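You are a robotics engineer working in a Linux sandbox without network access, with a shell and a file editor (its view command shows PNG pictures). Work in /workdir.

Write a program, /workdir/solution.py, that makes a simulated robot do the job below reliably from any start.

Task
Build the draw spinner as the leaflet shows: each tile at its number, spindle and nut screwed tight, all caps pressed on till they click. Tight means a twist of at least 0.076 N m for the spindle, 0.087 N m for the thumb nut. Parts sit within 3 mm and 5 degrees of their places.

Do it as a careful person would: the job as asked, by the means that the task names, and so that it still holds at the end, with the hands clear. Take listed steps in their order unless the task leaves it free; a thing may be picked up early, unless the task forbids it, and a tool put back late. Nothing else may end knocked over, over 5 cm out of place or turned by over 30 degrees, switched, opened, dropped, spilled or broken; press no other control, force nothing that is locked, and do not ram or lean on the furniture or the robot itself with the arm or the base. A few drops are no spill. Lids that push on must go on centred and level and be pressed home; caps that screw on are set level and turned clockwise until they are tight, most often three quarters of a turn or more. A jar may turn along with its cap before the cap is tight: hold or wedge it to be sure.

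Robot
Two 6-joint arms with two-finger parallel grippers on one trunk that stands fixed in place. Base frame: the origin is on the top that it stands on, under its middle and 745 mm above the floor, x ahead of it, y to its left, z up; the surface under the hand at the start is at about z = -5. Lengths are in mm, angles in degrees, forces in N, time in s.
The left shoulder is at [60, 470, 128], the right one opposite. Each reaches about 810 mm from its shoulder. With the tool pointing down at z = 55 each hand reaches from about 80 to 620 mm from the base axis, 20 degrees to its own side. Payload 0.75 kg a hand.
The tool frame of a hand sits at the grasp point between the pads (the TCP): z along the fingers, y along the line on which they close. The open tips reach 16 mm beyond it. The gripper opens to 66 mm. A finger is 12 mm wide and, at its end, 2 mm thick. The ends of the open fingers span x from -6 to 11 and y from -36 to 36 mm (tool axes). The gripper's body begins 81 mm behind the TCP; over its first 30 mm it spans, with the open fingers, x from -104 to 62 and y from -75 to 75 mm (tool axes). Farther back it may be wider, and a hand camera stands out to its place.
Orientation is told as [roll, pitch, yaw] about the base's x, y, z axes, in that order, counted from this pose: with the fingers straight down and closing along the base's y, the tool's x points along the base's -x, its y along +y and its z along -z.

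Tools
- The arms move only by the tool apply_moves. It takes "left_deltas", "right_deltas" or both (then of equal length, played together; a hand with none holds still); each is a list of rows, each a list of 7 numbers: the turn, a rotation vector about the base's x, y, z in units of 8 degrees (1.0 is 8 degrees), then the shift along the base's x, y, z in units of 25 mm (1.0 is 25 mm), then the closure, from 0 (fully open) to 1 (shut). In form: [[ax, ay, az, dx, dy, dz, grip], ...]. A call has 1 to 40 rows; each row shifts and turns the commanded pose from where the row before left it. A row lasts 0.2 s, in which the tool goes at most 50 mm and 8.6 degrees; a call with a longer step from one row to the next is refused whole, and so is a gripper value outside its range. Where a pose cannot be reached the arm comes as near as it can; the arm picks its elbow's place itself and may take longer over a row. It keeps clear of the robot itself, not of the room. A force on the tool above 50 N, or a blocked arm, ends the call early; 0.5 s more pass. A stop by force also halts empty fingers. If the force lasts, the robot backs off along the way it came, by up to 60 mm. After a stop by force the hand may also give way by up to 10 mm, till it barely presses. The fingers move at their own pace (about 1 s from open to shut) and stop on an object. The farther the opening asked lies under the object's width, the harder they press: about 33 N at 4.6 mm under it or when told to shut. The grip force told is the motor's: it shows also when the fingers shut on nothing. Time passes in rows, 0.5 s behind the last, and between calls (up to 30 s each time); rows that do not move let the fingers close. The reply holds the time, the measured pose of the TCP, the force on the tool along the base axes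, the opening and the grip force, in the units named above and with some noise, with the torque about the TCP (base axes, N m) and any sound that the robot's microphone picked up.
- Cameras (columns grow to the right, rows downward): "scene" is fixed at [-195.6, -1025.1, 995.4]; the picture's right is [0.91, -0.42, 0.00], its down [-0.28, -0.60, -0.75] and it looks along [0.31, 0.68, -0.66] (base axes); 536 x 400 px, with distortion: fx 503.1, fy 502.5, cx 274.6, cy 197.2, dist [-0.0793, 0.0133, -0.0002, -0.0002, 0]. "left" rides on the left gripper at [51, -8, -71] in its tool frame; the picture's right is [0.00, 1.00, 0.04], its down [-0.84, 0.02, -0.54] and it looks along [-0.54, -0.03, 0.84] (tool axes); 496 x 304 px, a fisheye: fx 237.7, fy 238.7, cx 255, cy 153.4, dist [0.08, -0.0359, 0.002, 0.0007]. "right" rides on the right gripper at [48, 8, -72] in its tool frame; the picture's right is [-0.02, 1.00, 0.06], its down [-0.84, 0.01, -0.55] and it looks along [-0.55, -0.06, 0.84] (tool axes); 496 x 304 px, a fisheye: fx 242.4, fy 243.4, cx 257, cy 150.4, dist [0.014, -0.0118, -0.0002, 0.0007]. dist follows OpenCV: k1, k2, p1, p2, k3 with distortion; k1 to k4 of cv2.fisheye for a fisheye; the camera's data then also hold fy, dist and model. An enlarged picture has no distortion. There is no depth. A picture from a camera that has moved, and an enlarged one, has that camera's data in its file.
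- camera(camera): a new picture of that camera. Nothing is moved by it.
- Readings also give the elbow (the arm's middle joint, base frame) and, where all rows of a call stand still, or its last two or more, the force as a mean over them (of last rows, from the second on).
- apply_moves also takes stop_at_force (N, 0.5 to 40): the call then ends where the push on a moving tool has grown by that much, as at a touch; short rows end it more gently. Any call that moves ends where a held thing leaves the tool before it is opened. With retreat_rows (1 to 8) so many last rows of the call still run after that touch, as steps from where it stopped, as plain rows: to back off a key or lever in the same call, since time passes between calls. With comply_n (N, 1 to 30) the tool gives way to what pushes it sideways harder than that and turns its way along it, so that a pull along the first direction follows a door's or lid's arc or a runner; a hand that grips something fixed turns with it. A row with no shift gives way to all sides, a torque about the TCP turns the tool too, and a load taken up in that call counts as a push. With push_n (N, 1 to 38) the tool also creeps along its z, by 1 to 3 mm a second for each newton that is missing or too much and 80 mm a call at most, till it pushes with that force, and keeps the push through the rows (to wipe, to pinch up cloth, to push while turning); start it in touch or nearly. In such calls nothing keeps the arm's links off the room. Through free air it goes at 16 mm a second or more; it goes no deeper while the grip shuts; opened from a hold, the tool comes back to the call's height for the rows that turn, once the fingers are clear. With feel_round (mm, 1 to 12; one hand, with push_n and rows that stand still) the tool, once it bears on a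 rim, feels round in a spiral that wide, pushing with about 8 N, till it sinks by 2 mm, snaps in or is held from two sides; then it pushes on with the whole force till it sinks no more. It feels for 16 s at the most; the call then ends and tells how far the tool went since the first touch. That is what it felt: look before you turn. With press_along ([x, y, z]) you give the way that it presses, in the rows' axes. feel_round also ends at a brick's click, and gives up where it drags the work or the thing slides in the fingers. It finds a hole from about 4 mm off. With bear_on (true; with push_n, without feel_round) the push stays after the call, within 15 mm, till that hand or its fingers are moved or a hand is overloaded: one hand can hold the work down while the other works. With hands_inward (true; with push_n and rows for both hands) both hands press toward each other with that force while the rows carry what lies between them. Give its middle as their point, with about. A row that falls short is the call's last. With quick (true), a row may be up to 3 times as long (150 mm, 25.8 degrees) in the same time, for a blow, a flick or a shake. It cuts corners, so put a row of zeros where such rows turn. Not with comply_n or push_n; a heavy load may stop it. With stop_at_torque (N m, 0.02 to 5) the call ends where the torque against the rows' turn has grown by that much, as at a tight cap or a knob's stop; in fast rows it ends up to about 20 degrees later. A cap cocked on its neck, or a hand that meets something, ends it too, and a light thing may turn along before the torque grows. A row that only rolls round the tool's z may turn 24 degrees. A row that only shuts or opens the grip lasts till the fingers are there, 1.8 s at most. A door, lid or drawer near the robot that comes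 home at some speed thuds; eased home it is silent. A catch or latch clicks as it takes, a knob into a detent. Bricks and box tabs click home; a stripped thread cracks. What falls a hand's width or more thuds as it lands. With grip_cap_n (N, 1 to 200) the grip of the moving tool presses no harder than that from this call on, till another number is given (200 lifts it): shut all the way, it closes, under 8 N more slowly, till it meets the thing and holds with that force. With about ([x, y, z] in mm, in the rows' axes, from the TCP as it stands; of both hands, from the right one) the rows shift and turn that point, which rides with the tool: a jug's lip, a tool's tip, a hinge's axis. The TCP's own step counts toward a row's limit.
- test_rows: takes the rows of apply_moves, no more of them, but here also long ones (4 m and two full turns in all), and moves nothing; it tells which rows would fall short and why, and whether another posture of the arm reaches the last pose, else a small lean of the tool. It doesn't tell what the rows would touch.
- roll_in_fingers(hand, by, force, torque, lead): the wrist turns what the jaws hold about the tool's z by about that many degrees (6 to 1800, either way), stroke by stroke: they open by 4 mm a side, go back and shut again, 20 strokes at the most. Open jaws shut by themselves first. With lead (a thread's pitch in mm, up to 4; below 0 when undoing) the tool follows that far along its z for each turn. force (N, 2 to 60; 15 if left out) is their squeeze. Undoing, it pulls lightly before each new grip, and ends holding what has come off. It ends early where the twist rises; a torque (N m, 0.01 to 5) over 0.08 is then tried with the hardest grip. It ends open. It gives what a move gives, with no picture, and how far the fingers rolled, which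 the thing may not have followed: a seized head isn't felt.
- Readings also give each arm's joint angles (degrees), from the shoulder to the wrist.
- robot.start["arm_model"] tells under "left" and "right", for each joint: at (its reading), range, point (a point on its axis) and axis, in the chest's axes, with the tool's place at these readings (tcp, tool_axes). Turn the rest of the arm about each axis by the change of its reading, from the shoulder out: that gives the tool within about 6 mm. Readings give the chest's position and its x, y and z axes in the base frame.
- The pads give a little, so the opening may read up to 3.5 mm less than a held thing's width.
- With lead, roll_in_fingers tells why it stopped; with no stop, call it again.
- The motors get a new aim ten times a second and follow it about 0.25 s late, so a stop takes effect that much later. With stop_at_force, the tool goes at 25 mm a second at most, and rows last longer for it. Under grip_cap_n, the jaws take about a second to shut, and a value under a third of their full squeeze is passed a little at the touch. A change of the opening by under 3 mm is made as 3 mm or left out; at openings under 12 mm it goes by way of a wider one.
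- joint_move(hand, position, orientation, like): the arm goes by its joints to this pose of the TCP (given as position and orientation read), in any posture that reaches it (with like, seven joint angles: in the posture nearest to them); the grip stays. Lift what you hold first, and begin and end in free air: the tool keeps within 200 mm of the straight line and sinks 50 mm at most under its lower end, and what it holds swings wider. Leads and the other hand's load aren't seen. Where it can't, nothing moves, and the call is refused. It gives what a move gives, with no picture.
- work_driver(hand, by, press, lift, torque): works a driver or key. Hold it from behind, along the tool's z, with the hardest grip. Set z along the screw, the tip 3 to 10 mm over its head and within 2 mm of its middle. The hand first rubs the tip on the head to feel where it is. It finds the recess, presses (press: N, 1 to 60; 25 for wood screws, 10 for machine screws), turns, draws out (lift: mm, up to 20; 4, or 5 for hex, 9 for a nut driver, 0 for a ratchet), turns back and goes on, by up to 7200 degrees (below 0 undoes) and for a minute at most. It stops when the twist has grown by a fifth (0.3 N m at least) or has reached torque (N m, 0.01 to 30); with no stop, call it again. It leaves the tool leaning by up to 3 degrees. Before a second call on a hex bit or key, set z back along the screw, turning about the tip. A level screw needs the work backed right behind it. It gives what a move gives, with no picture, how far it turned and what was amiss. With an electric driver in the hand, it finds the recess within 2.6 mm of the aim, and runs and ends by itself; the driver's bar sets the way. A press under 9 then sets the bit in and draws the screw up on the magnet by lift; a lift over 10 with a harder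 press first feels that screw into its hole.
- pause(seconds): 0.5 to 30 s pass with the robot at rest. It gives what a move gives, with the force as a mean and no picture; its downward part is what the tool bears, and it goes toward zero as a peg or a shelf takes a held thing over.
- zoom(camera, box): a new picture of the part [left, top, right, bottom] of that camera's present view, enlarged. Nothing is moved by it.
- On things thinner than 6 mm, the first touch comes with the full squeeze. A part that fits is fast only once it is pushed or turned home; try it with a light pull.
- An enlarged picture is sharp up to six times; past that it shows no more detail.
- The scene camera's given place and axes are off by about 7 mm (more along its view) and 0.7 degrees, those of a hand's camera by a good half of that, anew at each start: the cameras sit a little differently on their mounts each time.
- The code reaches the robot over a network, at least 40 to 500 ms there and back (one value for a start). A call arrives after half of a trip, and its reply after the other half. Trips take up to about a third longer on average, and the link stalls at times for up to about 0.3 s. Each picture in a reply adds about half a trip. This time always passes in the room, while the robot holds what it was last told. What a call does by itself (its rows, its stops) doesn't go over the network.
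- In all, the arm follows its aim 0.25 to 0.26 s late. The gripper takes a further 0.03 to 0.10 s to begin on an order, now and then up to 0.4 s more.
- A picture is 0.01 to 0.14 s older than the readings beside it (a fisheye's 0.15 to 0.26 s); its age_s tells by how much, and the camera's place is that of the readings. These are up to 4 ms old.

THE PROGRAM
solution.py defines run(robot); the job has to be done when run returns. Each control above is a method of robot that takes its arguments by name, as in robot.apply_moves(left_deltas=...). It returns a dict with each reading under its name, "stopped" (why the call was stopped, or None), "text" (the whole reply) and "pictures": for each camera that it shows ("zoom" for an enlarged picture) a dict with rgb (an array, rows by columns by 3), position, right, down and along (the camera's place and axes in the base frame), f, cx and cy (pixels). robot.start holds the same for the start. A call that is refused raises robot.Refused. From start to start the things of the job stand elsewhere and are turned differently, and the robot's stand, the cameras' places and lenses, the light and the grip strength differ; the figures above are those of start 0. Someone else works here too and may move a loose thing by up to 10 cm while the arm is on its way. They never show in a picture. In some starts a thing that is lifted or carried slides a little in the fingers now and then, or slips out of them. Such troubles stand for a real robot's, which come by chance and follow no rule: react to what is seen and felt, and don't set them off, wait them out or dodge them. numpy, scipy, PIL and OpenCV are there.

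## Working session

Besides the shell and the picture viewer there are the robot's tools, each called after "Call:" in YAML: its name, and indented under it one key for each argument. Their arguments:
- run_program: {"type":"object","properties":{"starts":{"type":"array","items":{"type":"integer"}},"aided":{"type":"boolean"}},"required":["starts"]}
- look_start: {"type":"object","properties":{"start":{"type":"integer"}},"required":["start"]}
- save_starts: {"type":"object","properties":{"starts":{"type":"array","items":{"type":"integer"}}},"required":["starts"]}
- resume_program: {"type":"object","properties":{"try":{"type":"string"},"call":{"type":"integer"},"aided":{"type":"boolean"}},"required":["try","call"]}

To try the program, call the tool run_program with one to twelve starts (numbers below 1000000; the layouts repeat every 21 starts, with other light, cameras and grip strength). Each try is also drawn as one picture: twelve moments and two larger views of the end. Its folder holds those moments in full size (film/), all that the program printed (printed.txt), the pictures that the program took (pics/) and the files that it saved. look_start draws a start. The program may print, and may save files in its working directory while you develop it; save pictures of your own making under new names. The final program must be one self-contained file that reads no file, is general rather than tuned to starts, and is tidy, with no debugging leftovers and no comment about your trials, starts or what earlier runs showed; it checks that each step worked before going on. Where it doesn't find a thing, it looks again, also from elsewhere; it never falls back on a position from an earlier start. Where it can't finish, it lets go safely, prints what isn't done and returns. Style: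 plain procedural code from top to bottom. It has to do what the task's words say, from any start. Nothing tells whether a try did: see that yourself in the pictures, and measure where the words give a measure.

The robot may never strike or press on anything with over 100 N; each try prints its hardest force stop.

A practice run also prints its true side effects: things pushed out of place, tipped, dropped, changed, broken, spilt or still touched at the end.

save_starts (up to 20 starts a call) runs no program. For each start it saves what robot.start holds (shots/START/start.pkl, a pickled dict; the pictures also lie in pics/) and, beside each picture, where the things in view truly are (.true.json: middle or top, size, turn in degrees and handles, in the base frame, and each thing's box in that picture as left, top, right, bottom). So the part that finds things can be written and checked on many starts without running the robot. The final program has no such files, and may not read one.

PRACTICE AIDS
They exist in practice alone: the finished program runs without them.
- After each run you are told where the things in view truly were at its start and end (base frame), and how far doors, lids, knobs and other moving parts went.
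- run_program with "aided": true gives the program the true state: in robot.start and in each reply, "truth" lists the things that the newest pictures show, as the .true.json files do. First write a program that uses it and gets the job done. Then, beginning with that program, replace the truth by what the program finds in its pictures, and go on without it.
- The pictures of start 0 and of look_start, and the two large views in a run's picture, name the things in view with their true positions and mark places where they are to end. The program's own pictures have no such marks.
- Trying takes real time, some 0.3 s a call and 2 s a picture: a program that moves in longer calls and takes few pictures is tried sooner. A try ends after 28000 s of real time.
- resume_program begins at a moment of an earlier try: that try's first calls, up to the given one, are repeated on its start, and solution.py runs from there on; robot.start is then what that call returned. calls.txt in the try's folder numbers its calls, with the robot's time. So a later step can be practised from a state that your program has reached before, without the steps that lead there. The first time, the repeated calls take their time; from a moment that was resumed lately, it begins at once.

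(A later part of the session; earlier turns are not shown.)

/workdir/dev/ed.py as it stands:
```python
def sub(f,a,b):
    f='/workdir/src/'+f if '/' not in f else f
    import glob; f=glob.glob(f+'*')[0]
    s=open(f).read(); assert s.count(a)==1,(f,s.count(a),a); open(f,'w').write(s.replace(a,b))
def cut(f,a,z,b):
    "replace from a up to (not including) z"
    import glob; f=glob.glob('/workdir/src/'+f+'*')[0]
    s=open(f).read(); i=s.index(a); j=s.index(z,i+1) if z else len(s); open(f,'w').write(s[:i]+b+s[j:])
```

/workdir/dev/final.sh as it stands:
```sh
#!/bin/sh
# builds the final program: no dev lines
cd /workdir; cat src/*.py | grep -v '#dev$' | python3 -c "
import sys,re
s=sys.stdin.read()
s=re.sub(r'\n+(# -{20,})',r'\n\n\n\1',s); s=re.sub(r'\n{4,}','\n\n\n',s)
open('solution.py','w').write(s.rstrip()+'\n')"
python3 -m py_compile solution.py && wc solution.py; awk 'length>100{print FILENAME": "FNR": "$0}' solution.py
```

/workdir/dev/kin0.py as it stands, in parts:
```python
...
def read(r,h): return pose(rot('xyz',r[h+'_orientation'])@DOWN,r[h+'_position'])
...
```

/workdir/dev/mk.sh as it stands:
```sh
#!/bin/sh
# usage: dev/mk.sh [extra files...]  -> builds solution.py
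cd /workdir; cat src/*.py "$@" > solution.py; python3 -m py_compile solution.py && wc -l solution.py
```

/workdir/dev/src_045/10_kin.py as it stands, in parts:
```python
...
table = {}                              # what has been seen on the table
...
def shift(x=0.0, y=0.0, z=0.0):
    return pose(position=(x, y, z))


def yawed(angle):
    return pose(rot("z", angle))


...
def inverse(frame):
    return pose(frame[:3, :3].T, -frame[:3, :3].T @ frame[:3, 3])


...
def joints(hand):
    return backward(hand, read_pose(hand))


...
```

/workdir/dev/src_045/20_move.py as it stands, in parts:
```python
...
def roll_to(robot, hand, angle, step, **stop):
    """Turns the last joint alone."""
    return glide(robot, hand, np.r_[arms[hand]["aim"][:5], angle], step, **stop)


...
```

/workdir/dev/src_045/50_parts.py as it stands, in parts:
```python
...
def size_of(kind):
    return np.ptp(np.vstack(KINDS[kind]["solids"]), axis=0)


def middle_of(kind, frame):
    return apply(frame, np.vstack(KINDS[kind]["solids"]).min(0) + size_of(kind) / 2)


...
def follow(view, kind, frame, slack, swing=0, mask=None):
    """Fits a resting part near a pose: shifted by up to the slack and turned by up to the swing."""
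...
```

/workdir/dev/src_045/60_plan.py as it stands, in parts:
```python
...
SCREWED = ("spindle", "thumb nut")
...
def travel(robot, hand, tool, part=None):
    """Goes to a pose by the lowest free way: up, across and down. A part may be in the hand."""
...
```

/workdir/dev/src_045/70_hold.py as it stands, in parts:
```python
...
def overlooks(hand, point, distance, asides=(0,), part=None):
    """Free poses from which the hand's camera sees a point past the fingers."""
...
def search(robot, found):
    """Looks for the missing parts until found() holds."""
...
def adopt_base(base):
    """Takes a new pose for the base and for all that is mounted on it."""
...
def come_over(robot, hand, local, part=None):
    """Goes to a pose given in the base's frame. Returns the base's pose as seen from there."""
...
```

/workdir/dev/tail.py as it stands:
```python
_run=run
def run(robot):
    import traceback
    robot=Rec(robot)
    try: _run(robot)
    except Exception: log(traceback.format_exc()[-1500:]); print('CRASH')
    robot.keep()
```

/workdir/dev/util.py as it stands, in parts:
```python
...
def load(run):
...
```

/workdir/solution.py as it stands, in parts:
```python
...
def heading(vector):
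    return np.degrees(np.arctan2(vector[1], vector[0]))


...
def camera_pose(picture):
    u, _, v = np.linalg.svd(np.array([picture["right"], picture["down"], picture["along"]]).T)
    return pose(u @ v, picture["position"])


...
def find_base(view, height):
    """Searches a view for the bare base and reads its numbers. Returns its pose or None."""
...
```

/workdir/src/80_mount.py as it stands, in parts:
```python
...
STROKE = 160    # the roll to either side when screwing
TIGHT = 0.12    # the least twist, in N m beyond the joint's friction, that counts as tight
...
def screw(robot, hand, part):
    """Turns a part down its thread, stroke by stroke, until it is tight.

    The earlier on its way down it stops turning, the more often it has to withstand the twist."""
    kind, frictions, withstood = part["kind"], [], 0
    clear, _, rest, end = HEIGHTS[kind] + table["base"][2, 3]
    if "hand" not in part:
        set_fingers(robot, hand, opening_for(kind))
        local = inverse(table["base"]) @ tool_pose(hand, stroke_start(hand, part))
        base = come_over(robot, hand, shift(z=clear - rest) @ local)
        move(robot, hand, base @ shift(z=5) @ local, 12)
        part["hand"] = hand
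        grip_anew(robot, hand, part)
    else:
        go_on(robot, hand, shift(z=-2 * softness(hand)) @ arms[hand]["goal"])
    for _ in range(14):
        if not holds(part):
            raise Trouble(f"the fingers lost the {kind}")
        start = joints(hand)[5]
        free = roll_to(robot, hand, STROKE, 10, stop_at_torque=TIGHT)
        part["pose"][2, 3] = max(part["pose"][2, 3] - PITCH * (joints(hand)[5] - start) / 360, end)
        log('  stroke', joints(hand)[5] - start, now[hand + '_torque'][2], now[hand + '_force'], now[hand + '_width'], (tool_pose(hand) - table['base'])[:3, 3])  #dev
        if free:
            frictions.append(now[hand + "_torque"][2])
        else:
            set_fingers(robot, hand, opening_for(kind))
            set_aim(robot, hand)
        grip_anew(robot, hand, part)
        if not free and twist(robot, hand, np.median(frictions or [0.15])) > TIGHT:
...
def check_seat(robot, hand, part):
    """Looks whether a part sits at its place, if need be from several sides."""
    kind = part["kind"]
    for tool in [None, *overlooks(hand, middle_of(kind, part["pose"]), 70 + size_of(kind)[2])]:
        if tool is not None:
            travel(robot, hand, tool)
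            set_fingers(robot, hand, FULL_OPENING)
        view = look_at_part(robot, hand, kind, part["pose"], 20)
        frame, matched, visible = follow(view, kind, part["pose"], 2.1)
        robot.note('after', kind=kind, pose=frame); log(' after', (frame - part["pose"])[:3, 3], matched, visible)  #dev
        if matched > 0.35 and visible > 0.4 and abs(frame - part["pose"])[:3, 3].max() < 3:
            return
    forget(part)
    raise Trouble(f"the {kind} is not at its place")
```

View /workdir/dev/out/a.png

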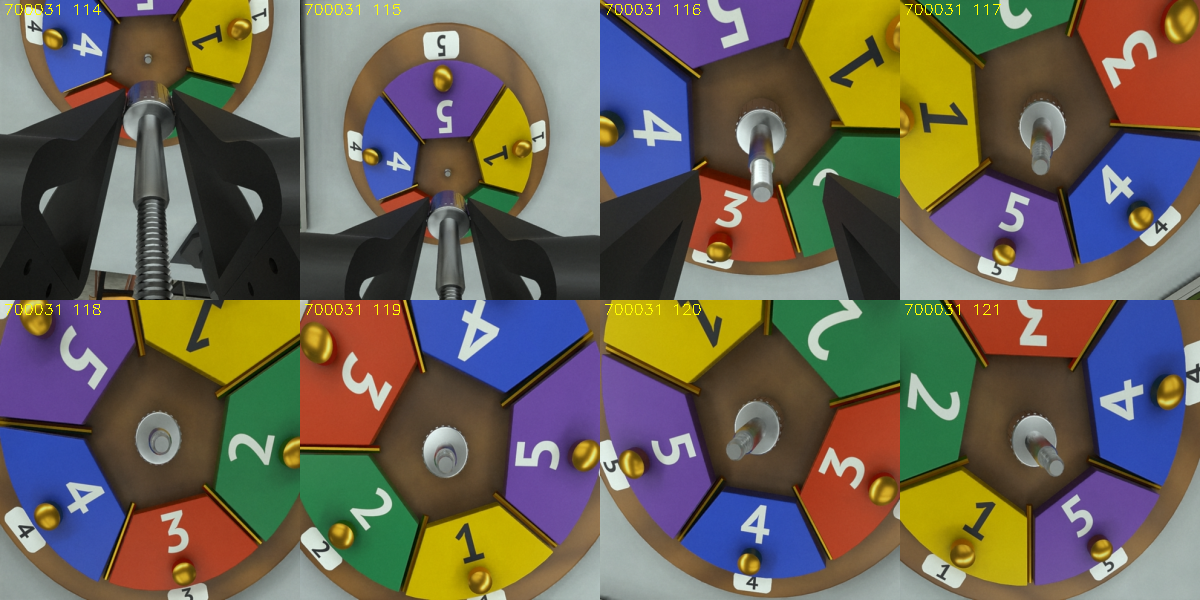

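```bash
cd /workdir && cat > dev/w5.py <<'E'
import pickle,sys,glob,os,re,numpy as np
for run in sorted(glob.glob('runs/0[34]*_start*')):
    if not os.path.exists(f'{run}/log.pkl') or not os.path.exists(f'{run}/log.txt'): continue
    L=open(f'{run}/log.txt').read().split('\n')
    if sum('DONE' in l for l in L)<15: continue
    f=open(f'{run}/log.pkl','rb'); Y=[]
    while True:
        try: n,name,kw,d,t=pickle.load(f)
        except Exception: break
        T={t['name']:t for t in d.get('truth') or []}
        if 'yellow team tile' in T and 'red team tile' in T: Y.append((n,T['yellow team tile']['yaw'],T['yellow team tile']['centre'][:2]))
    marks=[int(l.split()[0]) for l in L if 'DONE' in l]
    def at(n): return [y for y in Y if y[0]<=n][-1]
    s=[at(marks[k]) for k in (4,9,10,13,14)]
    tw=[[l.split()[2] for l in L if ' twist ' in l and marks[a]<int(l.split()[0])<=marks[a+1]] for a in (9,13)]
    fr=[[l.split()[3] for l in L if ' twist ' in l and marks[a]<int(l.split()[0])<=marks[a+1]][-1:] for a in (9,13)]
    print(run[5:],int(run.split('start')[1])%21,'yaw',[round(b[1]-a[1]) for a,b in zip(s,s[1:])],'shift',[round(np.hypot(*np.subtract(b[2],a[2]))) for a,b in zip(s,s[1:])],' '.join(tw[0]),fr[0],' '.join(tw[1]),fr[1])
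E
python3 dev/w5.py
```

```text
033_start42 0 yaw [0, 0, 0, 0] shift [0, 0, 0, 0] 0.19 0.19 0.42 ['0.11'] 0.19 0.32 0.11 0.17 0.15 0.23 0.32 0.32 0.37 ['0.14']
033_start45 3 yaw [0, -1, 0, 0] shift [0, 2, 0, 1] 0.11 0.11 0.18 0.23 0.23 0.28 0.25 0.29 0.34 ['0.11'] 0.01 0.1 0.15 0.27 0.32 ['0.12']
034_start46 4 yaw [0, -2, 0, 0] shift [0, 2, 0, 1] 0.2 0.17 0.52 ['0.11'] 0.17 0.17 0.32 ['0.12']
034_start49 7 yaw [0, 0, 0, -1] shift [1, 0, 0, 1] 0.22 0.34 ['0.11'] 0.22 0.51 ['0.11']
034_start51 9 yaw [0, 0, 0, 0] shift [0, 1, 1, 1] 0.17 0.15 0.37 ['0.06'] 0.44 ['0.1']
034_start52 10 yaw [0, -1, 0, 0] shift [1, 1, 0, 0] 0.17 0.16 0.37 ['0.12'] 0.18 0.2 0.35 ['0.12']
036_start53 11 yaw [0, 0, 0, 0] shift [0, 1, 0, 0] 0.21 0.22 0.46 ['0.14'] 0.22 0.79 ['0.15']
036_start56 14 yaw [0, 0, 0, -1] shift [0, 1, 0, 1] 0.16 0.48 ['0.1'] 0.23 0.53 ['0.14']
036_start57 15 yaw [0, -1, 0, -1] shift [0, 3, 0, 2] 0.19 0.4 ['0.15'] 0.13 0.14 0.18 0.16 0.28 0.27 0.25 0.26 0.34 ['0.12']
036_start58 16 yaw [0, 0, 0, 0] shift [0, 1, 0, 1] 0.16 0.29 0.45 ['0.11'] 0.15 0.55 ['0.11']
036_start59 17 yaw [0, 1, 0, 0] shift [0, 0, 0, 0] 0.22 0.22 0.28 0.2 0.39 ['0.1'] 0.08 0.14 0.21 0.17 0.2 0.27 0.36 ['0.13']
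036_start60 18 yaw [0, 0, 0, 0] shift [0, 0, 0, 0] 0.21 0.24 0.35 ['0.1'] 0.18 0.39 ['0.1']
036_start61 19 yaw [0, 0, 0, 0] shift [0, 0, 0, 0] 0.13 0.49 ['0.1'] 0.2 0.56 ['0.08']
036_start62 20 yaw [0, 0, 0, 0] shift [1, 1, 0, 0] 0.18 0.4 ['0.14'] 0.21 0.22 0.34 ['0.11']
036_start64 1 yaw [0, -3, 0, -1] shift [0, 1, 0, 1] 0.21 0.49 ['0.14'] 0.26 0.42 ['0.14']
040_start55 13 yaw [0, 0, 0, 0] shift [0, 0, 0, 1] 0.24 0.24 0.49 ['0.13'] 0.23 0.22 0.53 ['0.14']
040_start63 0 yaw [0, 0, 0, 0] shift [0, 0, 0, 0] 0.16 0.16 0.43 ['0.1'] 0.14 0.23 0.27 0.35 ['0.11']
040_start65 2 yaw [0, -1, 0, 0] shift [0, 1, 0, 0] 0.19 0.34 ['0.13'] 0.16 0.23 0.69 ['0.15']
040_start66 3 yaw [0, -1, 0, 0] shift [1, 1, 0, 1] 0.24 0.39 ['0.1'] 0.19 0.23 0.32 ['0.12']
040_start67 4 yaw [0, 0, 0, 0] shift [0, 1, 0, 0] 0.18 0.17 0.41 ['0.1'] 0.18 0.54 ['0.14']
040_start68 5 yaw [0, 0, 0, -2] shift [0, 1, 0, 3] 0.19 0.42 ['0.15'] 0.25 0.56 ['0.15']
040_start69 6 yaw [0, 0, 0, -1] shift [0, 1, 0, 1] 0.13 0.26 0.46 ['0.08'] 0.16 0.22 0.18 0.16 0.19 0.37 ['0.08']
040_start70 7 yaw [0, 0, 0, 0] shift [0, 2, 0, 1] 0.2 0.19 0.28 0.23 0.28 0.37 ['0.12'] 0.31 0.31 0.18 0.24 0.22 0.15 0.1 0.13 0.1 0.18 0.26 0.37 ['0.12']
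040_start71 8 yaw [0, 0, 0, 0] shift [0, 1, 0, 1] 0.13 0.14 0.38 ['0.08'] 0.17 0.25 0.59 ['0.11']
040_start72 9 yaw [0, 1, 0, 0] shift [1, 0, 0, 1] 0.15 0.23 0.29 ['0.08'] 0.15 0.54 ['0.11']
040_start73 10 yaw [0, -1, 0, 0] shift [1, 1, 0, 1] 0.23 0.18 0.21 0.21 0.23 0.35 ['0.09'] 0.2 0.26 0.68 ['0.12']
040_start74 11 yaw [0, 0, 0, 0] shift [0, 0, 0, 0] 0.19 0.24 0.16 0.26 0.28 0.31 0.24 0.38 ['0.12'] 0.37 ['0.14']
043_start100005 3 yaw [0, 0, 0, 0] shift [0, 1, 0, 1] 0.24 0.2 0.21 0.24 0.46 ['0.12'] 0.21 0.26 0.28 0.29 0.38 ['0.14']
043_start100006 4 yaw [0, 0, 0, -2] shift [0, 1, 0, 4] 0.25 0.18 0.49 ['0.11'] 0.19 0.42 ['0.1']
043_start100007 5 yaw [0, 0, 0, 0] shift [0, 0, 0, 0] 0.26 0.25 0.32 0.33 0.31 0.45 ['0.14'] 0.2 0.28 0.07 0.2 0.24 0.15 0.32 ['0.11']
043_start100008 6 yaw [0, 0, 0, 0] shift [0, 0, 0, 0] 0.27 0.24 0.55 ['0.09'] 0.24 0.46 ['0.11']
043_start100009 7 yaw [0, 0, 0, 0] shift [0, 1, 0, 0] 0.25 0.24 0.37 ['0.12'] 0.22 0.62 ['0.13']
043_start100010 8 yaw [0, 0, 0, 0] shift [1, 1, 0, 0] 0.19 0.24 0.39 ['0.1'] 0.16 0.19 0.25 0.26 0.19 0.3 0.37 ['0.12']
043_start100011 9 yaw [0, 0, 0, 0] shift [1, 1, 0, 0] 0.11 0.17 0.54 ['0.09'] 0.12 0.17 0.2 0.21 0.23 0.24 0.38 ['0.1']
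043_start100012 10 yaw [0, 0, 0, 0] shift [0, 0, 0, 0] 0.17 0.23 0.38 ['0.11'] 0.17 0.28 0.42 ['0.11']
043_start100013 11 yaw [0, 0, 0, 0] shift [1, 1, 0, 1] 0.23 0.25 0.44 ['0.14'] 0.21 0.47 ['0.12']
043_start100014 12 yaw [0, 0, 0, 0] shift [0, 0, 0, 0] 0.18 0.17 0.45 ['0.1'] 0.15 0.24 0.4 ['0.11']
043_start100015 13 yaw [0, 0, 0, 0] shift [0, 1, 0, 1] 0.19 0.25 0.46 ['0.12'] 0.21 0.45 ['0.14']
043_start100016 14 yaw [0, -1, 0, 0] shift [0, 1, 0, 0] 0.21 0.22 0.53 ['0.09'] 0.24 0.29 0.62 ['0.14']
046_start500006 17 yaw [0, 0, 0, 0] shift [0, 1, 0, 0] 0.19 0.24 0.51 ['0.12'] 0.19 0.2 0.65 ['0.13']
046_start500011 1 yaw [0, 0, 0, 0] shift [0, 0, 0, 1] 0.19 0.39 ['0.13'] 0.26 0.46 ['0.13']
046_start75 12 yaw [0, -2, 0, 0] shift [0, 3, 0, 1] 0.2 0.28 ['0.08'] 0.16 0.2 0.59 ['0.11']
```

```bash
cd /workdir && cat > dev/w6.py <<'E'
import sys,glob,os,json,numpy as np,cv2
sys.path.insert(0,'/workdir')
import solution as S
def view_of(f):
    p=json.load(open(f[:-4]+'.json')); p['rgb']=cv2.imread(f)[...,::-1]
    scale=min(1.0,600/p['f'])
    rgb=cv2.resize(p['rgb'].astype(np.float32)/255,None,fx=scale,fy=scale,interpolation=cv2.INTER_AREA)
    return dict(rgb=rgb,f=scale*p['f'],middle=scale*np.array([p['cx'],p['cy']])-0.5,camera=S.camera_pose(p),fingers=np.zeros(rgb.shape[:2],bool)),p['f']
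for r in sys.argv[1:]:
  out=[]
  for run in sorted(glob.glob(f'runs/{r}_start*')):
    fs=sorted(glob.glob(run+"/pics/*_zoom.png"),key=lambda f:int(os.path.basename(f).split('_')[0]))
    def yaws(idx):
        ys=[]
        for i in idx:
            v,f=view_of(fs[i])
            try: b=S.find_base(v,22)
            except Exception: b=None
            if b is not None: ys.append(S.heading(b[:,0])%360)
        return np.median(ys) if ys else np.nan
    out.append(f"{run.split('start')[1]}(L{int(run.split('start')[1])%21}):{yaws([-1,-3])-yaws([21,22,42,43]):+.0f}")
  print(r,' '.join(out),flush=True)
E
python3 dev/w6.py 042 045 047 048
```

```text
042 75(L12):-4 76(L13):-0 77(L14):+0 78(L15):-7 79(L16):+3 80(L17):+0 81(L18):-2 82(L19):-1 83(L20):-1 84(L0):-2 85(L1):-2 86(L2):-4
045 500004(L15):-2 500005(L16):+3 500006(L17):+2 500007(L18):-1 500008(L19):-1 500009(L20):-9 500010(L0):-0 500011(L1):-0 500012(L2):-4 500013(L3):-0 500014(L4):-3 500015(L5):+0
047 700004(L11):+1 700005(L12):-1 700006(L13):-0 700007(L14):+0 700008(L15):-1 700009(L16):+2 700010(L17):-19 700011(L18):-1 700012(L19):-1 700013(L20):-1 700014(L0):-4 700015(L1):-2
048 700016(L2):-3 700017(L3):-0 700018(L4):-1 700019(L5):-0 700020(L6):-2 700021(L7):-1 700022(L8):-1 700023(L9):-1 700024(L10):-1 700031(L17):+nan 700052(L17):-0 700073(L17):-0
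```

```bash
cd /workdir; sed -n '/^929 /,/^988 /p' runs/047_start700010/calls.txt | awk '{printf "%s:%.1f(%s) ", $1, $2-p, substr($4,1,1); p=$2}'; echo; cat dev/ex15.py
```

```text
929:1448.8(z) 930:1.0(a) 931:2.3(a) 932:1.3(a) 933:1.2(a) 934:0.9(a) 935:1.3(a) 936:1.2(a) 937:1.1(a) 938:1.0(a) 939:1.2(a) 940:1.1(a) 941:10.0(a) 942:1.4(a) 943:0.9(a) 944:3.6(a) 945:1.5(a) 946:11.0(a) 947:1.4(a) 948:1.0(a) 949:3.5(a) 950:1.4(a) 951:11.0(a) 952:1.5(a) 953:1.0(a) 954:3.6(a) 955:1.3(a) 956:11.4(a) 957:1.3(a) 958:1.0(a) 959:3.6(a) 960:1.5(a) 961:10.2(a) 962:1.4(a) 963:0.9(a) 964:3.6(a) 965:1.4(a) 966:11.3(a) 967:1.4(a) 968:1.0(a) 969:3.6(a) 970:1.4(a) 971:8.4(a) 972:1.4(a) 973:0.7(j) 974:1.0(a) 975:3.2(a) 976:2.3(a) 977:2.4(a) 978:2.4(a) 979:2.3(a) 980:2.4(a) 981:1.0(a) 982:1.5(a) 983:1.0(a) 984:1.0(a) 985:0.9(a) 986:1.4(a) 987:1.5(a) 988:0.1(z) 
def run(robot):
    now.update(robot.start); restore('043_start100005',1041); table['tried']=[]
    part=[p for p in table['parts'] if p['kind']=='end cap'][0]; part['sounds']=0
    try: press(robot,part)
    except Trouble as e: log(e)
```

```bash
cd /workdir && cat > solution.py <<'E'
import numpy as np
def run(robot):
    h='left'
    def yaw():
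        T=robot.camera(camera='scene').get('truth') or []
        return [(t['yaw'],t['centre']) for t in T if 'yellow' in t['name'] or 'purple' in t['name']][:1]
    def go(row,n=1):
        return robot.apply_moves(**{h+'_deltas':[row]*n+[[0,0,0,0,0,0,1]]})
    print(robot.start[h+'_position'],robot.start[h+'_width'],robot.start[h+'_torque'],robot.start[h+'_force'],yaw())
    for k in range(3):
        for i in range(6):
            r=go([0,0,-1.5/8,0,0,0,1]); print(' ',r[h+'_torque'],r[h+'_force'],r[h+'_position'],r[h+'_orientation'])
        print(yaw())
        r=go([0,0,0,0,0,-2/25,1],4); print('down',r[h+'_torque'],r[h+'_force'],r[h+'_position'],r[h+'_orientation'])
E
```

```text
(no output)
```

Call:
resume_program:
  try: "047_start700010"
  call: 985
  aided: true

```text
start 700010: the program ran to its end; ended at 1626 s after 25 calls; force stops 0; side effects: spin nut is still touched; picture: runs/049_start700010/film.png
truly, at the start (base frame, mm): yellow team tile middle [326.0, 254.0, 6.0], turned -119.0 degrees; green team tile middle [121.0, 210.0, 6.0], turned -65.0 degrees; red team tile middle [475.0, 407.0, 6.0], turned 69.0 degrees; blue team tile middle [342.0, 362.0, 6.0], turned 175.0 degrees; purple team tile middle [445.0, 260.0, 6.0], turned 61.0 degrees; ball bearing middle [362.0, -260.0, 4.0], turned 5.0 degrees; spinner arrow middle [384.0, -380.0, 9.0], turned 55.0 degrees; white spacer middle [97.0, -140.0, 4.0], turned -138.0 degrees; brass stud cap middle [307.0, -314.0, 5.0], turned 163.0 degrees; brass stud cap middle [83.0, -53.0, 5.0], turned -165.0 degrees; brass stud cap middle [115.0, -265.0, 5.0], turned 111.0 degrees; brass stud cap middle [146.0, -317.0, 5.0], turned -47.0 degrees; brass stud cap middle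 [245.0, -286.0, 5.0], turned 94.0 degrees; spindle middle [371.0, -170.0, 8.0], turned 53.0 degrees; thumb nut middle [180.0, -278.0, 5.0], turned -115.0 degrees; green end cap middle [290.0, -198.0, 7.0], turned -93.0 degrees
truly, at the end (base frame, mm): yellow team tile middle [287.0, 65.0, 31.0], turned -80.0 degrees; green team tile middle [320.0, 135.0, 31.0], turned -151.0 degrees; red team tile middle [396.0, 125.0, 31.0], turned 136.0 degrees; blue team tile middle [411.0, 48.0, 31.0], turned 64.0 degrees; purple team tile middle [343.0, 11.0, 31.0], turned -8.0 degrees; ball bearing middle [351.0, 76.0, 53.0], turned 15.0 degrees; spinner arrow middle [360.0, 72.0, 68.0], turned -26.0 degrees; white spacer middle [352.0, 77.0, 83.0], turned -53.0 degrees; brass stud cap middle [273.0, 63.0, 46.0], turned -51.0 degrees; brass stud cap middle [314.0, 147.0, 45.0], turned 42.0 degrees; brass stud cap middle [407.0, 134.0, 45.0], turned 142.0 degrees; brass stud cap middle [340.0, -3.0, 45.0], turned 156.0 degrees; brass stud cap middle [423.0, 41.0, 45.0], turned 8.0 degrees; spindle middle [351.0, 76.0, 68.0], turned 103.0 degrees; thumb nut middle [351.0, 76.0, 95.0], turned 85.0 degrees; green end cap middle [290.0, -198.0, 7.0], turned -93.0 degrees
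[349.8, 72.4, 109.6] 28.3 [0.12, 0.05, 0.42] [-1.0, -1.3, 2.1] [(-76.0, [286.0, 60.0, 31.0])]
  [0.12, 0.03, 0.45] [1.9, -5.7, 3.3] [349.7, 72.1, 109.6] [-0.4, 0.3, 101.2]
  [0.14, 0.08, 0.49] [4.9, -8.0, 5.0] [349.9, 71.4, 109.4] [-0.3, 0.4, 99.3]
  [0.02, -0.03, 0.55] [-0.1, -1.6, 2.6] [349.8, 71.3, 109.4] [-0.3, 0.4, 98.3]
  [-0.08, -0.07, 0.61] [-1.6, -2.7, 1.1] [349.8, 71.3, 109.4] [-0.3, 0.4, 96.9]
  [-0.16, -0.04, 0.63] [-1.9, 0.2, 0.1] [349.7, 71.6, 109.4] [-0.3, 0.3, 95.4]
  [0.12, -0.09, 0.62] [3.5, -8.7, 2.1] [350.1, 71.8, 109.4] [-0.2, 0.4, 93.9]
[(-77.0, [286.0, 62.0, 31.0])]
down [0.29, 0.29, 0.47] [1.8, -4.8, 9.8] [350.0, 71.8, 109.3] [-0.4, 0.8, 93.7]
  [0.19, 0.03, 0.6] [-2.5, -0.8, 7.2] [350.0, 71.6, 109.3] [-0.3, 1.0, 92.4]
  [0.03, 0.28, 0.73] [-2.3, 0.8, 7.3] [350.0, 71.3, 109.3] [-0.4, 1.0, 91.3]
  [-0.03, -0.03, 0.74] [-4.1, 2.8, 4.4] [350.2, 71.5, 109.3] [-0.4, 1.0, 89.6]
  [-0.13, -0.05, 0.76] [-7.4, 5.7, 3.6] [350.2, 71.5, 109.3] [-0.4, 1.0, 88.4]
  [0.2, 0.1, 0.66] [2.3, -5.5, 10.5] [350.9, 71.6, 109.3] [-0.4, 1.3, 86.7]
  [0.03, 0.05, 0.73] [-1.7, -1.5, 6.2] [351.0, 71.6, 109.3] [-0.4, 1.3, 85.4]
[(-80.0, [287.0, 65.0, 31.0])]
down [0.31, 0.44, 0.61] [-0.6, -1.9, 16.2] [350.9, 71.7, 109.2] [-0.7, 1.6, 85.0]
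  [0.22, 0.39, 0.67] [-0.8, -2.0, 16.8] [350.9, 71.5, 109.2] [-0.8, 1.7, 84.0]
  [0.14, 0.38, 0.64] [-2.3, 1.5, 15.1] [350.7, 71.2, 109.2] [-0.9, 1.7, 82.3]
  [0.13, 0.2, 0.27] [-5.4, 5.0, 12.0] [350.4, 70.4, 109.2] [-0.9, 1.8, 79.9]
  [0.23, 0.26, 0.77] [-2.4, 0.9, 11.6] [350.4, 70.3, 109.2] [-0.9, 1.8, 79.3]
  [0.12, 0.1, 0.42] [-3.5, 1.8, 10.9] [349.8, 70.0, 109.2] [-0.9, 1.9, 76.9]
  [0.28, 0.35, 0.44] [-0.2, -2.9, 15.0] [349.5, 69.8, 109.2] [-1.0, 2.0, 75.6]
[(-80.0, [287.0, 65.0, 31.0])]
down [0.49, 0.76, 0.26] [-1.5, -0.8, 22.0] [349.3, 69.7, 109.3] [-1.5, 2.3, 75.4]
```

```bash
cd /workdir && ./dev/final.sh && python3 - <<'E'
import glob,re,numpy as np,collections
A=collections.defaultdict(list); R=collections.defaultdict(list)
for f in sorted(glob.glob('runs/03[4-9]_start*/log.txt')+glob.glob('runs/04[036]_start*/log.txt')):
    cur=[]; st=[]
    for l in open(f):
        if ' after ' in l: cur.append([float(x) for x in re.findall(r'-?\d+\.?\d*',l.split('after')[1])])
        if ' stroke ' in l: st.append(float(l.split()[2]))
        if ' DONE ' in l:
            k=re.search(r'DONE ([a-z ]+)',l).group(1).strip()
            if cur: A[k].append(cur)
            if st: R[k].append((round(sum(st)),len(st)))
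            cur=[];st=[]
for k,v in A.items():
    first=np.array([c[0][:5] for c in v if len(c[0])>=5])
    print(k,len(v),'more views',sum(len(c)>1 for c in v),'off max',np.sort(abs(first[:,:3]).max(1))[-5:],'match min',np.sort(first[:,3])[:5],'vis',np.sort(first[:,4])[:3])
    for c in v:
        if len(c)>1: print('    ',c)
for k,v in R.items(): print(k,sorted(v))
E
cat > dev/w7.py <<'E'
import sys,glob,os,json,numpy as np,cv2
sys.path.insert(0,'/workdir'); sys.argv=sys.argv[:1]
exec(open('dev/w4.py').read())
fs=sorted(glob.glob("runs/048_start700031/pics/*_zoom.png"),key=lambda f:int(os.path.basename(f).split('_')[0]))
old=S.find_base(view_of(fs[115])[0],22); new=S.find_base(view_of(fs[122])[0],22)
print(old[:3,3],new[:3,3])
for i in range(116,122):
    v,f=view_of(fs[i]); o=[]
    for b in (old,new):
        fr,m,vis=S.follow(v,'spindle',b,2.1); o+=[(fr-b)[:3,3].round(1),round(m,2),round(vis,2)]
    print(i,*o)
E
python3 dev/w7.py
```

```text
 1780 10353 81769 solution.py
tile 209 more views 2 off max [2.1 2.5 2.8 3.1 3.9] match min [0.36 0.46 0.48 0.48 0.5 ] vis [0.96 1.   1.  ]
     [[-1.9, 3.9, -0.1, 0.82, 1.0], [-1.2, 4.0, -0.4, 0.84, 1.0], [-1.3, 3.9, -0.8, 0.82, 1.0], [-1.4, 4.0, 0.1, 0.83, 1.0], [-1.6, 4.2, -0.4, 0.8, 1.0], [-1.4, 2.3, 1.1, 0.46, 1.0]]
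     [[2.1, 3.1, 1.1, 0.36, 1.0], [-0.0, 1.2, 1.5, 0.65, 1.0]]
stud cap 205 more views 5 off max [1.4 1.4 2.  2.2 4.2] match min [0.18 0.52 0.62 0.64 0.64] vis [1. 1. 1.]
     [[-1.4, -1.3, -0.6, 0.18, 1.0], [0.2, -0.6, -0.1, 0.82, 1.0]]
     [[0.6, 2.0, 4.2, 0.72, 1.0], [-0.6, -0.1, 0.3, 1.0, 1.0]]
     [[0.6, -0.4, -0.1, 0.81, 1.0], [], [2.9, 0.1, 21.9, -120.0, 0.0], [2.2, 1.7, -0.3, 0.94, 1.0]]
     [[0.6, 0.0, 0.2, 0.92, 1.0], [], [-4.1, 0.3, 20.8, -37.0, 0.0], [-2.1, 2.1, 0.0, 0.0, 0.04], [-0.2, 0.5, -1.0, 0.71, 1.0]]
     [[-0.1, 0.4, 0.2, 0.93, 1.0], [], [0.2, -4.0, 20.6, 68.0, 0.0], [-2.1, -2.1, 0.0, 0.0, 0.0], [0.3, 0.3, -1.3, 0.88, 1.0]]
spindle 40 more views 1 off max [1.2 1.4 1.5 1.6 1.8] match min [0.35 0.45 0.46 0.46 0.46] vis [1. 1. 1.]
     [[0.3, 0.3, 0.4, 0.35, 1.0], [-0.6, 1.3, 0.8, 0.56, 1.0]]
bearing 40 more views 0 off max [1. 1. 1. 1. 1.] match min [0.48 0.5  0.5  0.51 0.51] vis [1. 1. 1.]
arrow 40 more views 0 off max [1.6 1.7 1.7 1.7 1.8] match min [0.57 0.58 0.59 0.6  0.62] vis [0.85 0.87 0.87]
spacer 40 more views 0 off max [1.  1.1 1.1 1.3 1.7] match min [0.71 0.72 0.73 0.73 0.73] vis [1. 1. 1.]
thumb nut 40 more views 0 off max [1.5 1.7 1.8 1.8 1.8] match min [0.38 0.46 0.46 0.51 0.51] vis [1. 1. 1.]
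end cap 40 more views 0 off max [0.8 0.9 0.9 1.2 1.4] match min [0.68 0.72 0.75 0.75 0.76] vis [1. 1. 1.]
spindle [(2158, 7), (2159, 7), (2161, 7), (2162, 7), (2162, 7), (2162, 7), (2162, 7), (2162, 7), (2163, 7), (2163, 7), (2163, 7), (2163, 7), (2163, 7), (2164, 7), (2164, 7), (2164, 7), (2164, 7), (2164, 7), (2165, 7), (2165, 7), (2165, 7), (2165, 7), (2165, 7), (2165, 7), (2165, 7), (2166, 7), (2166, 7), (2167, 7), (2167, 7), (2169, 7), (2169, 7), (2170, 7), (2172, 7), (2172, 7), (2172, 7), (2173, 7), (2176, 7), (2179, 7), (2197, 7), (2199, 7)]
thumb nut [(2132, 7), (2138, 7), (2145, 7), (2156, 7), (2159, 7), (2160, 7), (2160, 7), (2162, 7), (2162, 7), (2162, 7), (2162, 7), (2162, 7), (2163, 7), (2163, 7), (2163, 7), (2163, 7), (2163, 7), (2164, 7), (2164, 7), (2164, 7), (2164, 7), (2164, 7), (2164, 7), (2165, 7), (2165, 7), (2165, 7), (2165, 7), (2165, 7), (2166, 7), (2166, 7), (2168, 7), (2168, 7), (2169, 7), (2173, 7), (2173, 7), (2191, 7), (2227, 7), (2472, 8), (2484, 8), (2486, 8)]
[347.1337007   72.81012108  17.88507992] [345.44201353  73.61993193  17.95667321]
116 [ 2.5  2.  -0.2] 0.14 1.0 [-3.4 -0.6 -0.6] 0.49 1.0
117 [-1.6  0.4 -0.3] 0.46 1.0 [ 0.1 -0.8 -0.1] 0.48 1.0
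118 [-2.5  1.7 -0.1] 0.76 1.0 [-0.7  1.2 -1.3] 0.59 1.0
119 [-2.2  1.5 -0.7] 0.59 1.0 [-0.6  0.5 -0.4] 0.59 1.0
120 [-2.1  0.8 -0.1] 0.48 1.0 [-0.8 -0.5 -0.2] 0.5 1.0
121 [-1.6  0.4 -0.1] 0.42 1.0 [ 0.  -0.8  0. ] 0.57 1.0
```

```bash
cd /workdir && python3 - <<'E'
import sys; sys.path.insert(0,'dev')
from ed import *
sub('80','''    """Looks whether a part sits at its place, if need be from several sides."""
    kind = part["kind"]
    for tool in [None, *overlooks(hand, middle_of(kind, part["pose"]), 70 + size_of(kind)[2])]:
        if tool is not None:
            travel(robot, hand, tool)
''','''    """Looks whether a part sits at its place, if need be from all round, finding the base anew."""
    kind = part["kind"]
    tools = overlooks(hand, middle_of(kind, part["pose"]), 70 + size_of(kind)[2])
    for local in [None, *(inverse(table["base"]) @ tool for tool in tools)]:
        if local is not None:
            come_over(robot, hand, local)
''')
sub('80','''    """Turns a part down its thread, stroke by stroke, until it is tight.
''','''    """Turns a part down its thread, stroke by stroke and slowly toward the end, until it is tight.
''')
sub('80','for _ in range(14):','for _ in range(18):')
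sub('80','''        start = joints(hand)[5]
        free = roll_to(robot, hand, STROKE, 10, stop_at_torque=TIGHT)
''','''        start, step = joints(hand)[5], 10 if part["pose"][2, 3] > end + 0.8 else 4
        free = roll_to(robot, hand, min(start + 36 * step, STROKE), step, stop_at_torque=TIGHT)
''')
E
sed -n '/^def screw/,$p' src/80_mount.py; grep -l "after \[-1.9  3.9" runs/0*/log.txt; grep -B22 -A8 "after \[-1.9  3.9" runs/0*/log.txt | cut -c1-170
python3 - <<'E'
import pickle,glob,os,numpy as np
out=[]
for run in sorted(glob.glob('runs/0[34]*_start*')):
    if not os.path.exists(f'{run}/log.pkl') or not os.path.exists(f'{run}/log.txt'): continue
    if open(f'{run}/log.txt').read().count('DONE')<16: continue
    f=open(f'{run}/log.pkl','rb'); T={}
    while True:
        try: n,name,kw,d,t=pickle.load(f)
        except Exception: break
        T.update({t['name']:t for t in d.get('truth') or []})
    y=np.array([T[c+' team tile']['yaw']+72*k for k,c in enumerate(['yellow','green','red','blue','purple'])]); y=(y-y[0]+180)%360-180
    out.append(int(abs(y-np.median(y)).max()))
print(sorted(out))
E
```

```text
def screw(robot, hand, part):
    """Turns a part down its thread, stroke by stroke and slowly toward the end, until it is tight.

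    The earlier on its way down it stops turning, the more often it has to withstand the twist."""
    kind, frictions, withstood = part["kind"], [], 0
    clear, _, rest, end = HEIGHTS[kind] + table["base"][2, 3]
    if "hand" not in part:
        set_fingers(robot, hand, opening_for(kind))
        local = inverse(table["base"]) @ tool_pose(hand, stroke_start(hand, part))
        base = come_over(robot, hand, shift(z=clear - rest) @ local)
        move(robot, hand, base @ shift(z=5) @ local, 12)
        part["hand"] = hand
        grip_anew(robot, hand, part)
    else:
        go_on(robot, hand, shift(z=-2 * softness(hand)) @ arms[hand]["goal"])
    for _ in range(18):
        if not holds(part):
            raise Trouble(f"the fingers lost the {kind}")
        start, step = joints(hand)[5], 10 if part["pose"][2, 3] > end + 0.8 else 4
        free = roll_to(robot, hand, min(start + 36 * step, STROKE), step, stop_at_torque=TIGHT)
        part["pose"][2, 3] = max(part["pose"][2, 3] - PITCH * (joints(hand)[5] - start) / 360, end)
        log('  stroke', joints(hand)[5] - start, now[hand + '_torque'][2], now[hand + '_force'], now[hand + '_width'], (tool_pose(hand) - table['base'])[:3, 3])  #dev
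        if free:
            frictions.append(now[hand + "_torque"][2])
        else:
            set_fingers(robot, hand, opening_for(kind))
            set_aim(robot, hand)
        grip_anew(robot, hand, part)
        if not free and twist(robot, hand, np.median(frictions or [0.15])) > TIGHT:
            withstood += 1
            if withstood > (part["pose"][2, 3] - end) / 2:
                return
    raise Trouble(f"the {kind} does not get tight")


def check_seat(robot, hand, part):
    """Looks whether a part sits at its place, if need be from all round, finding the base anew."""
    kind = part["kind"]
    tools = overlooks(hand, middle_of(kind, part["pose"]), 70 + size_of(kind)[2])
    for local in [None, *(inverse(table["base"]) @ tool for tool in tools)]:
        if local is not None:
            come_over(robot, hand, local)
            set_fingers(robot, hand, FULL_OPENING)
        view = look_at_part(robot, hand, kind, part["pose"], 20)
        frame, matched, visible = follow(view, kind, part["pose"], 2.1)
        robot.note('after', kind=kind, pose=frame); log(' after', (frame - part["pose"])[:3, 3], matched, visible)  #dev
        if matched > 0.35 and visible > 0.4 and abs(frame - part["pose"])[:3, 3].max() < 3:
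            return
    forget(part)
    raise Trouble(f"the {kind} is not at its place")


runs/036_start55/log.txt
runs/036_start55/log.txt-135  base [ 0.1 -0.2 -0.   0.6  0.8  0.7] [42 45 61 70]
runs/036_start55/log.txt-137     settle [-0.6  1.8 -4.3] 0.63
runs/036_start55/log.txt-138     settle [ 1.5 -1.8  1.8] 2.16
runs/036_start55/log.txt-139     settle [-1.  -0.1 -0.3] 0.5
runs/036_start55/log.txt-140     settle [ 0.6 -0.9  1. ] 1.39
runs/036_start55/log.txt-141     settle [-0.4  0.6 -0.5] 0.55
runs/036_start55/log.txt-141  over [-0.4  0.6 -0.5] 1.49
runs/036_start55/log.txt-141     lower [-0.4  0.6  8. ] [0.  0.  8.5] -3.75
runs/036_start55/log.txt-142     lower [-0.3  0.6  5.7] [ 0.  -0.   5.1] -1.76
runs/036_start55/log.txt-143     lower [ 0.2 -1.4  4.3] [ 0.  -0.1  1.6] -0.66
runs/036_start55/log.txt-144     lower [ 0.4 -2.4  3. ] [ 0.   0.4 -1.8] 0.77
runs/036_start55/log.txt-145     lower [ 0.3 -2.9 -0.5] [ 0.   1.3 -4.9] -0.1
runs/036_start55/log.txt-145     lower [ 0.3 -2.9 18. ] [ 0.   1.3 13.6] -0.1
runs/036_start55/log.txt-146     lower [ 0.  -1.7 12.8] [0.  2.5 8.3] -0.24
runs/036_start55/log.txt-147     lower [-0.3 -0.6  6.4] [0.  3.1 3.1] 1.12
runs/036_start55/log.txt-148     lower [-0.5 -0.4  3.8] [ 0.   3.1 -2.2] 3.92
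runs/036_start55/log.txt-149     lower [-0.6  0.2  3.6] [0.  3.1 3.1] -4.38
runs/036_start55/log.txt-150     lower [-0.6  0.2  3.6] [ 0.1  3.1 -0.6] 1.28
runs/036_start55/log.txt-151     lower [-0.6  0.2  2.5] [ 0.1  3.1 -4.2] 3.9
runs/036_start55/log.txt-152     lower [-0.6  0.1  2.1] [ 0.2  3.1 -6.7] 7.02
runs/036_start55/log.txt-153  ON [-0.7  0.3  0.7] [-1.1, 0.8, 2.0]
runs/036_start55/log.txt-153  ON [-0.7  0.3  0.7] [-1.1, 0.8, 2.0]
runs/036_start55/log.txt:156  after [-1.9  3.9 -0.1] 0.82 1.0
runs/036_start55/log.txt-158  after [-1.2  4.  -0.4] 0.84 1.0
runs/036_start55/log.txt-160  after [-1.3  3.9 -0.8] 0.82 1.0
runs/036_start55/log.txt-162  after [-1.4  4.   0.1] 0.83 1.0
runs/036_start55/log.txt-164  after [-1.6  4.2 -0.4] 0.8 1.0
runs/036_start55/log.txt-166  after [-1.4  2.3  1.1] 0.46 1.0
runs/036_start55/log.txt-167 DONE tile 1 273.9 [([-11.8, -4.3, 6.6], -77.0, 0)]
runs/036_start55/log.txt-167 PLAN None 191.32 tile 2 left 191.32 181.21 lean 20 None [168.3 357.7 -10. ] [232.9  49.9  16.4]
runs/036_start55/log.txt-171  close [-0.1 -0.1 -0.1 -1.1  2.3  0.3] 0.88 1.0
[0, 0, 0, 0, 0, 0, 0, 0, 0, 0, 0, 0, 0, 0, 0, 0, 0, 0, 0, 1, 1, 1, 1, 1, 1, 1, 1, 1, 1, 1, 1, 1, 1, 1, 1, 1, 1, 1, 1, 1, 1, 1]
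```

```bash
cd /workdir && cat > dev/force.py <<'E'

_follow=follow
def follow(view,kind,frame,slack,*a,**k):
    import sys
    f=sys._getframe(1)
    r=_follow(view,kind,frame,slack,*a,**k)
    if f.f_code.co_name=='check_seat' and f.f_locals['local'] is None:
        adopt_base(shift(4,-3)@table['base']@yawed(8 if kind in SCREWED else 0))
        return r[0],0,r[2]
    return r
E
./dev/mk.sh dev/rec.py dev/force.py dev/tail.py
```

```text
1872 solution.py
```

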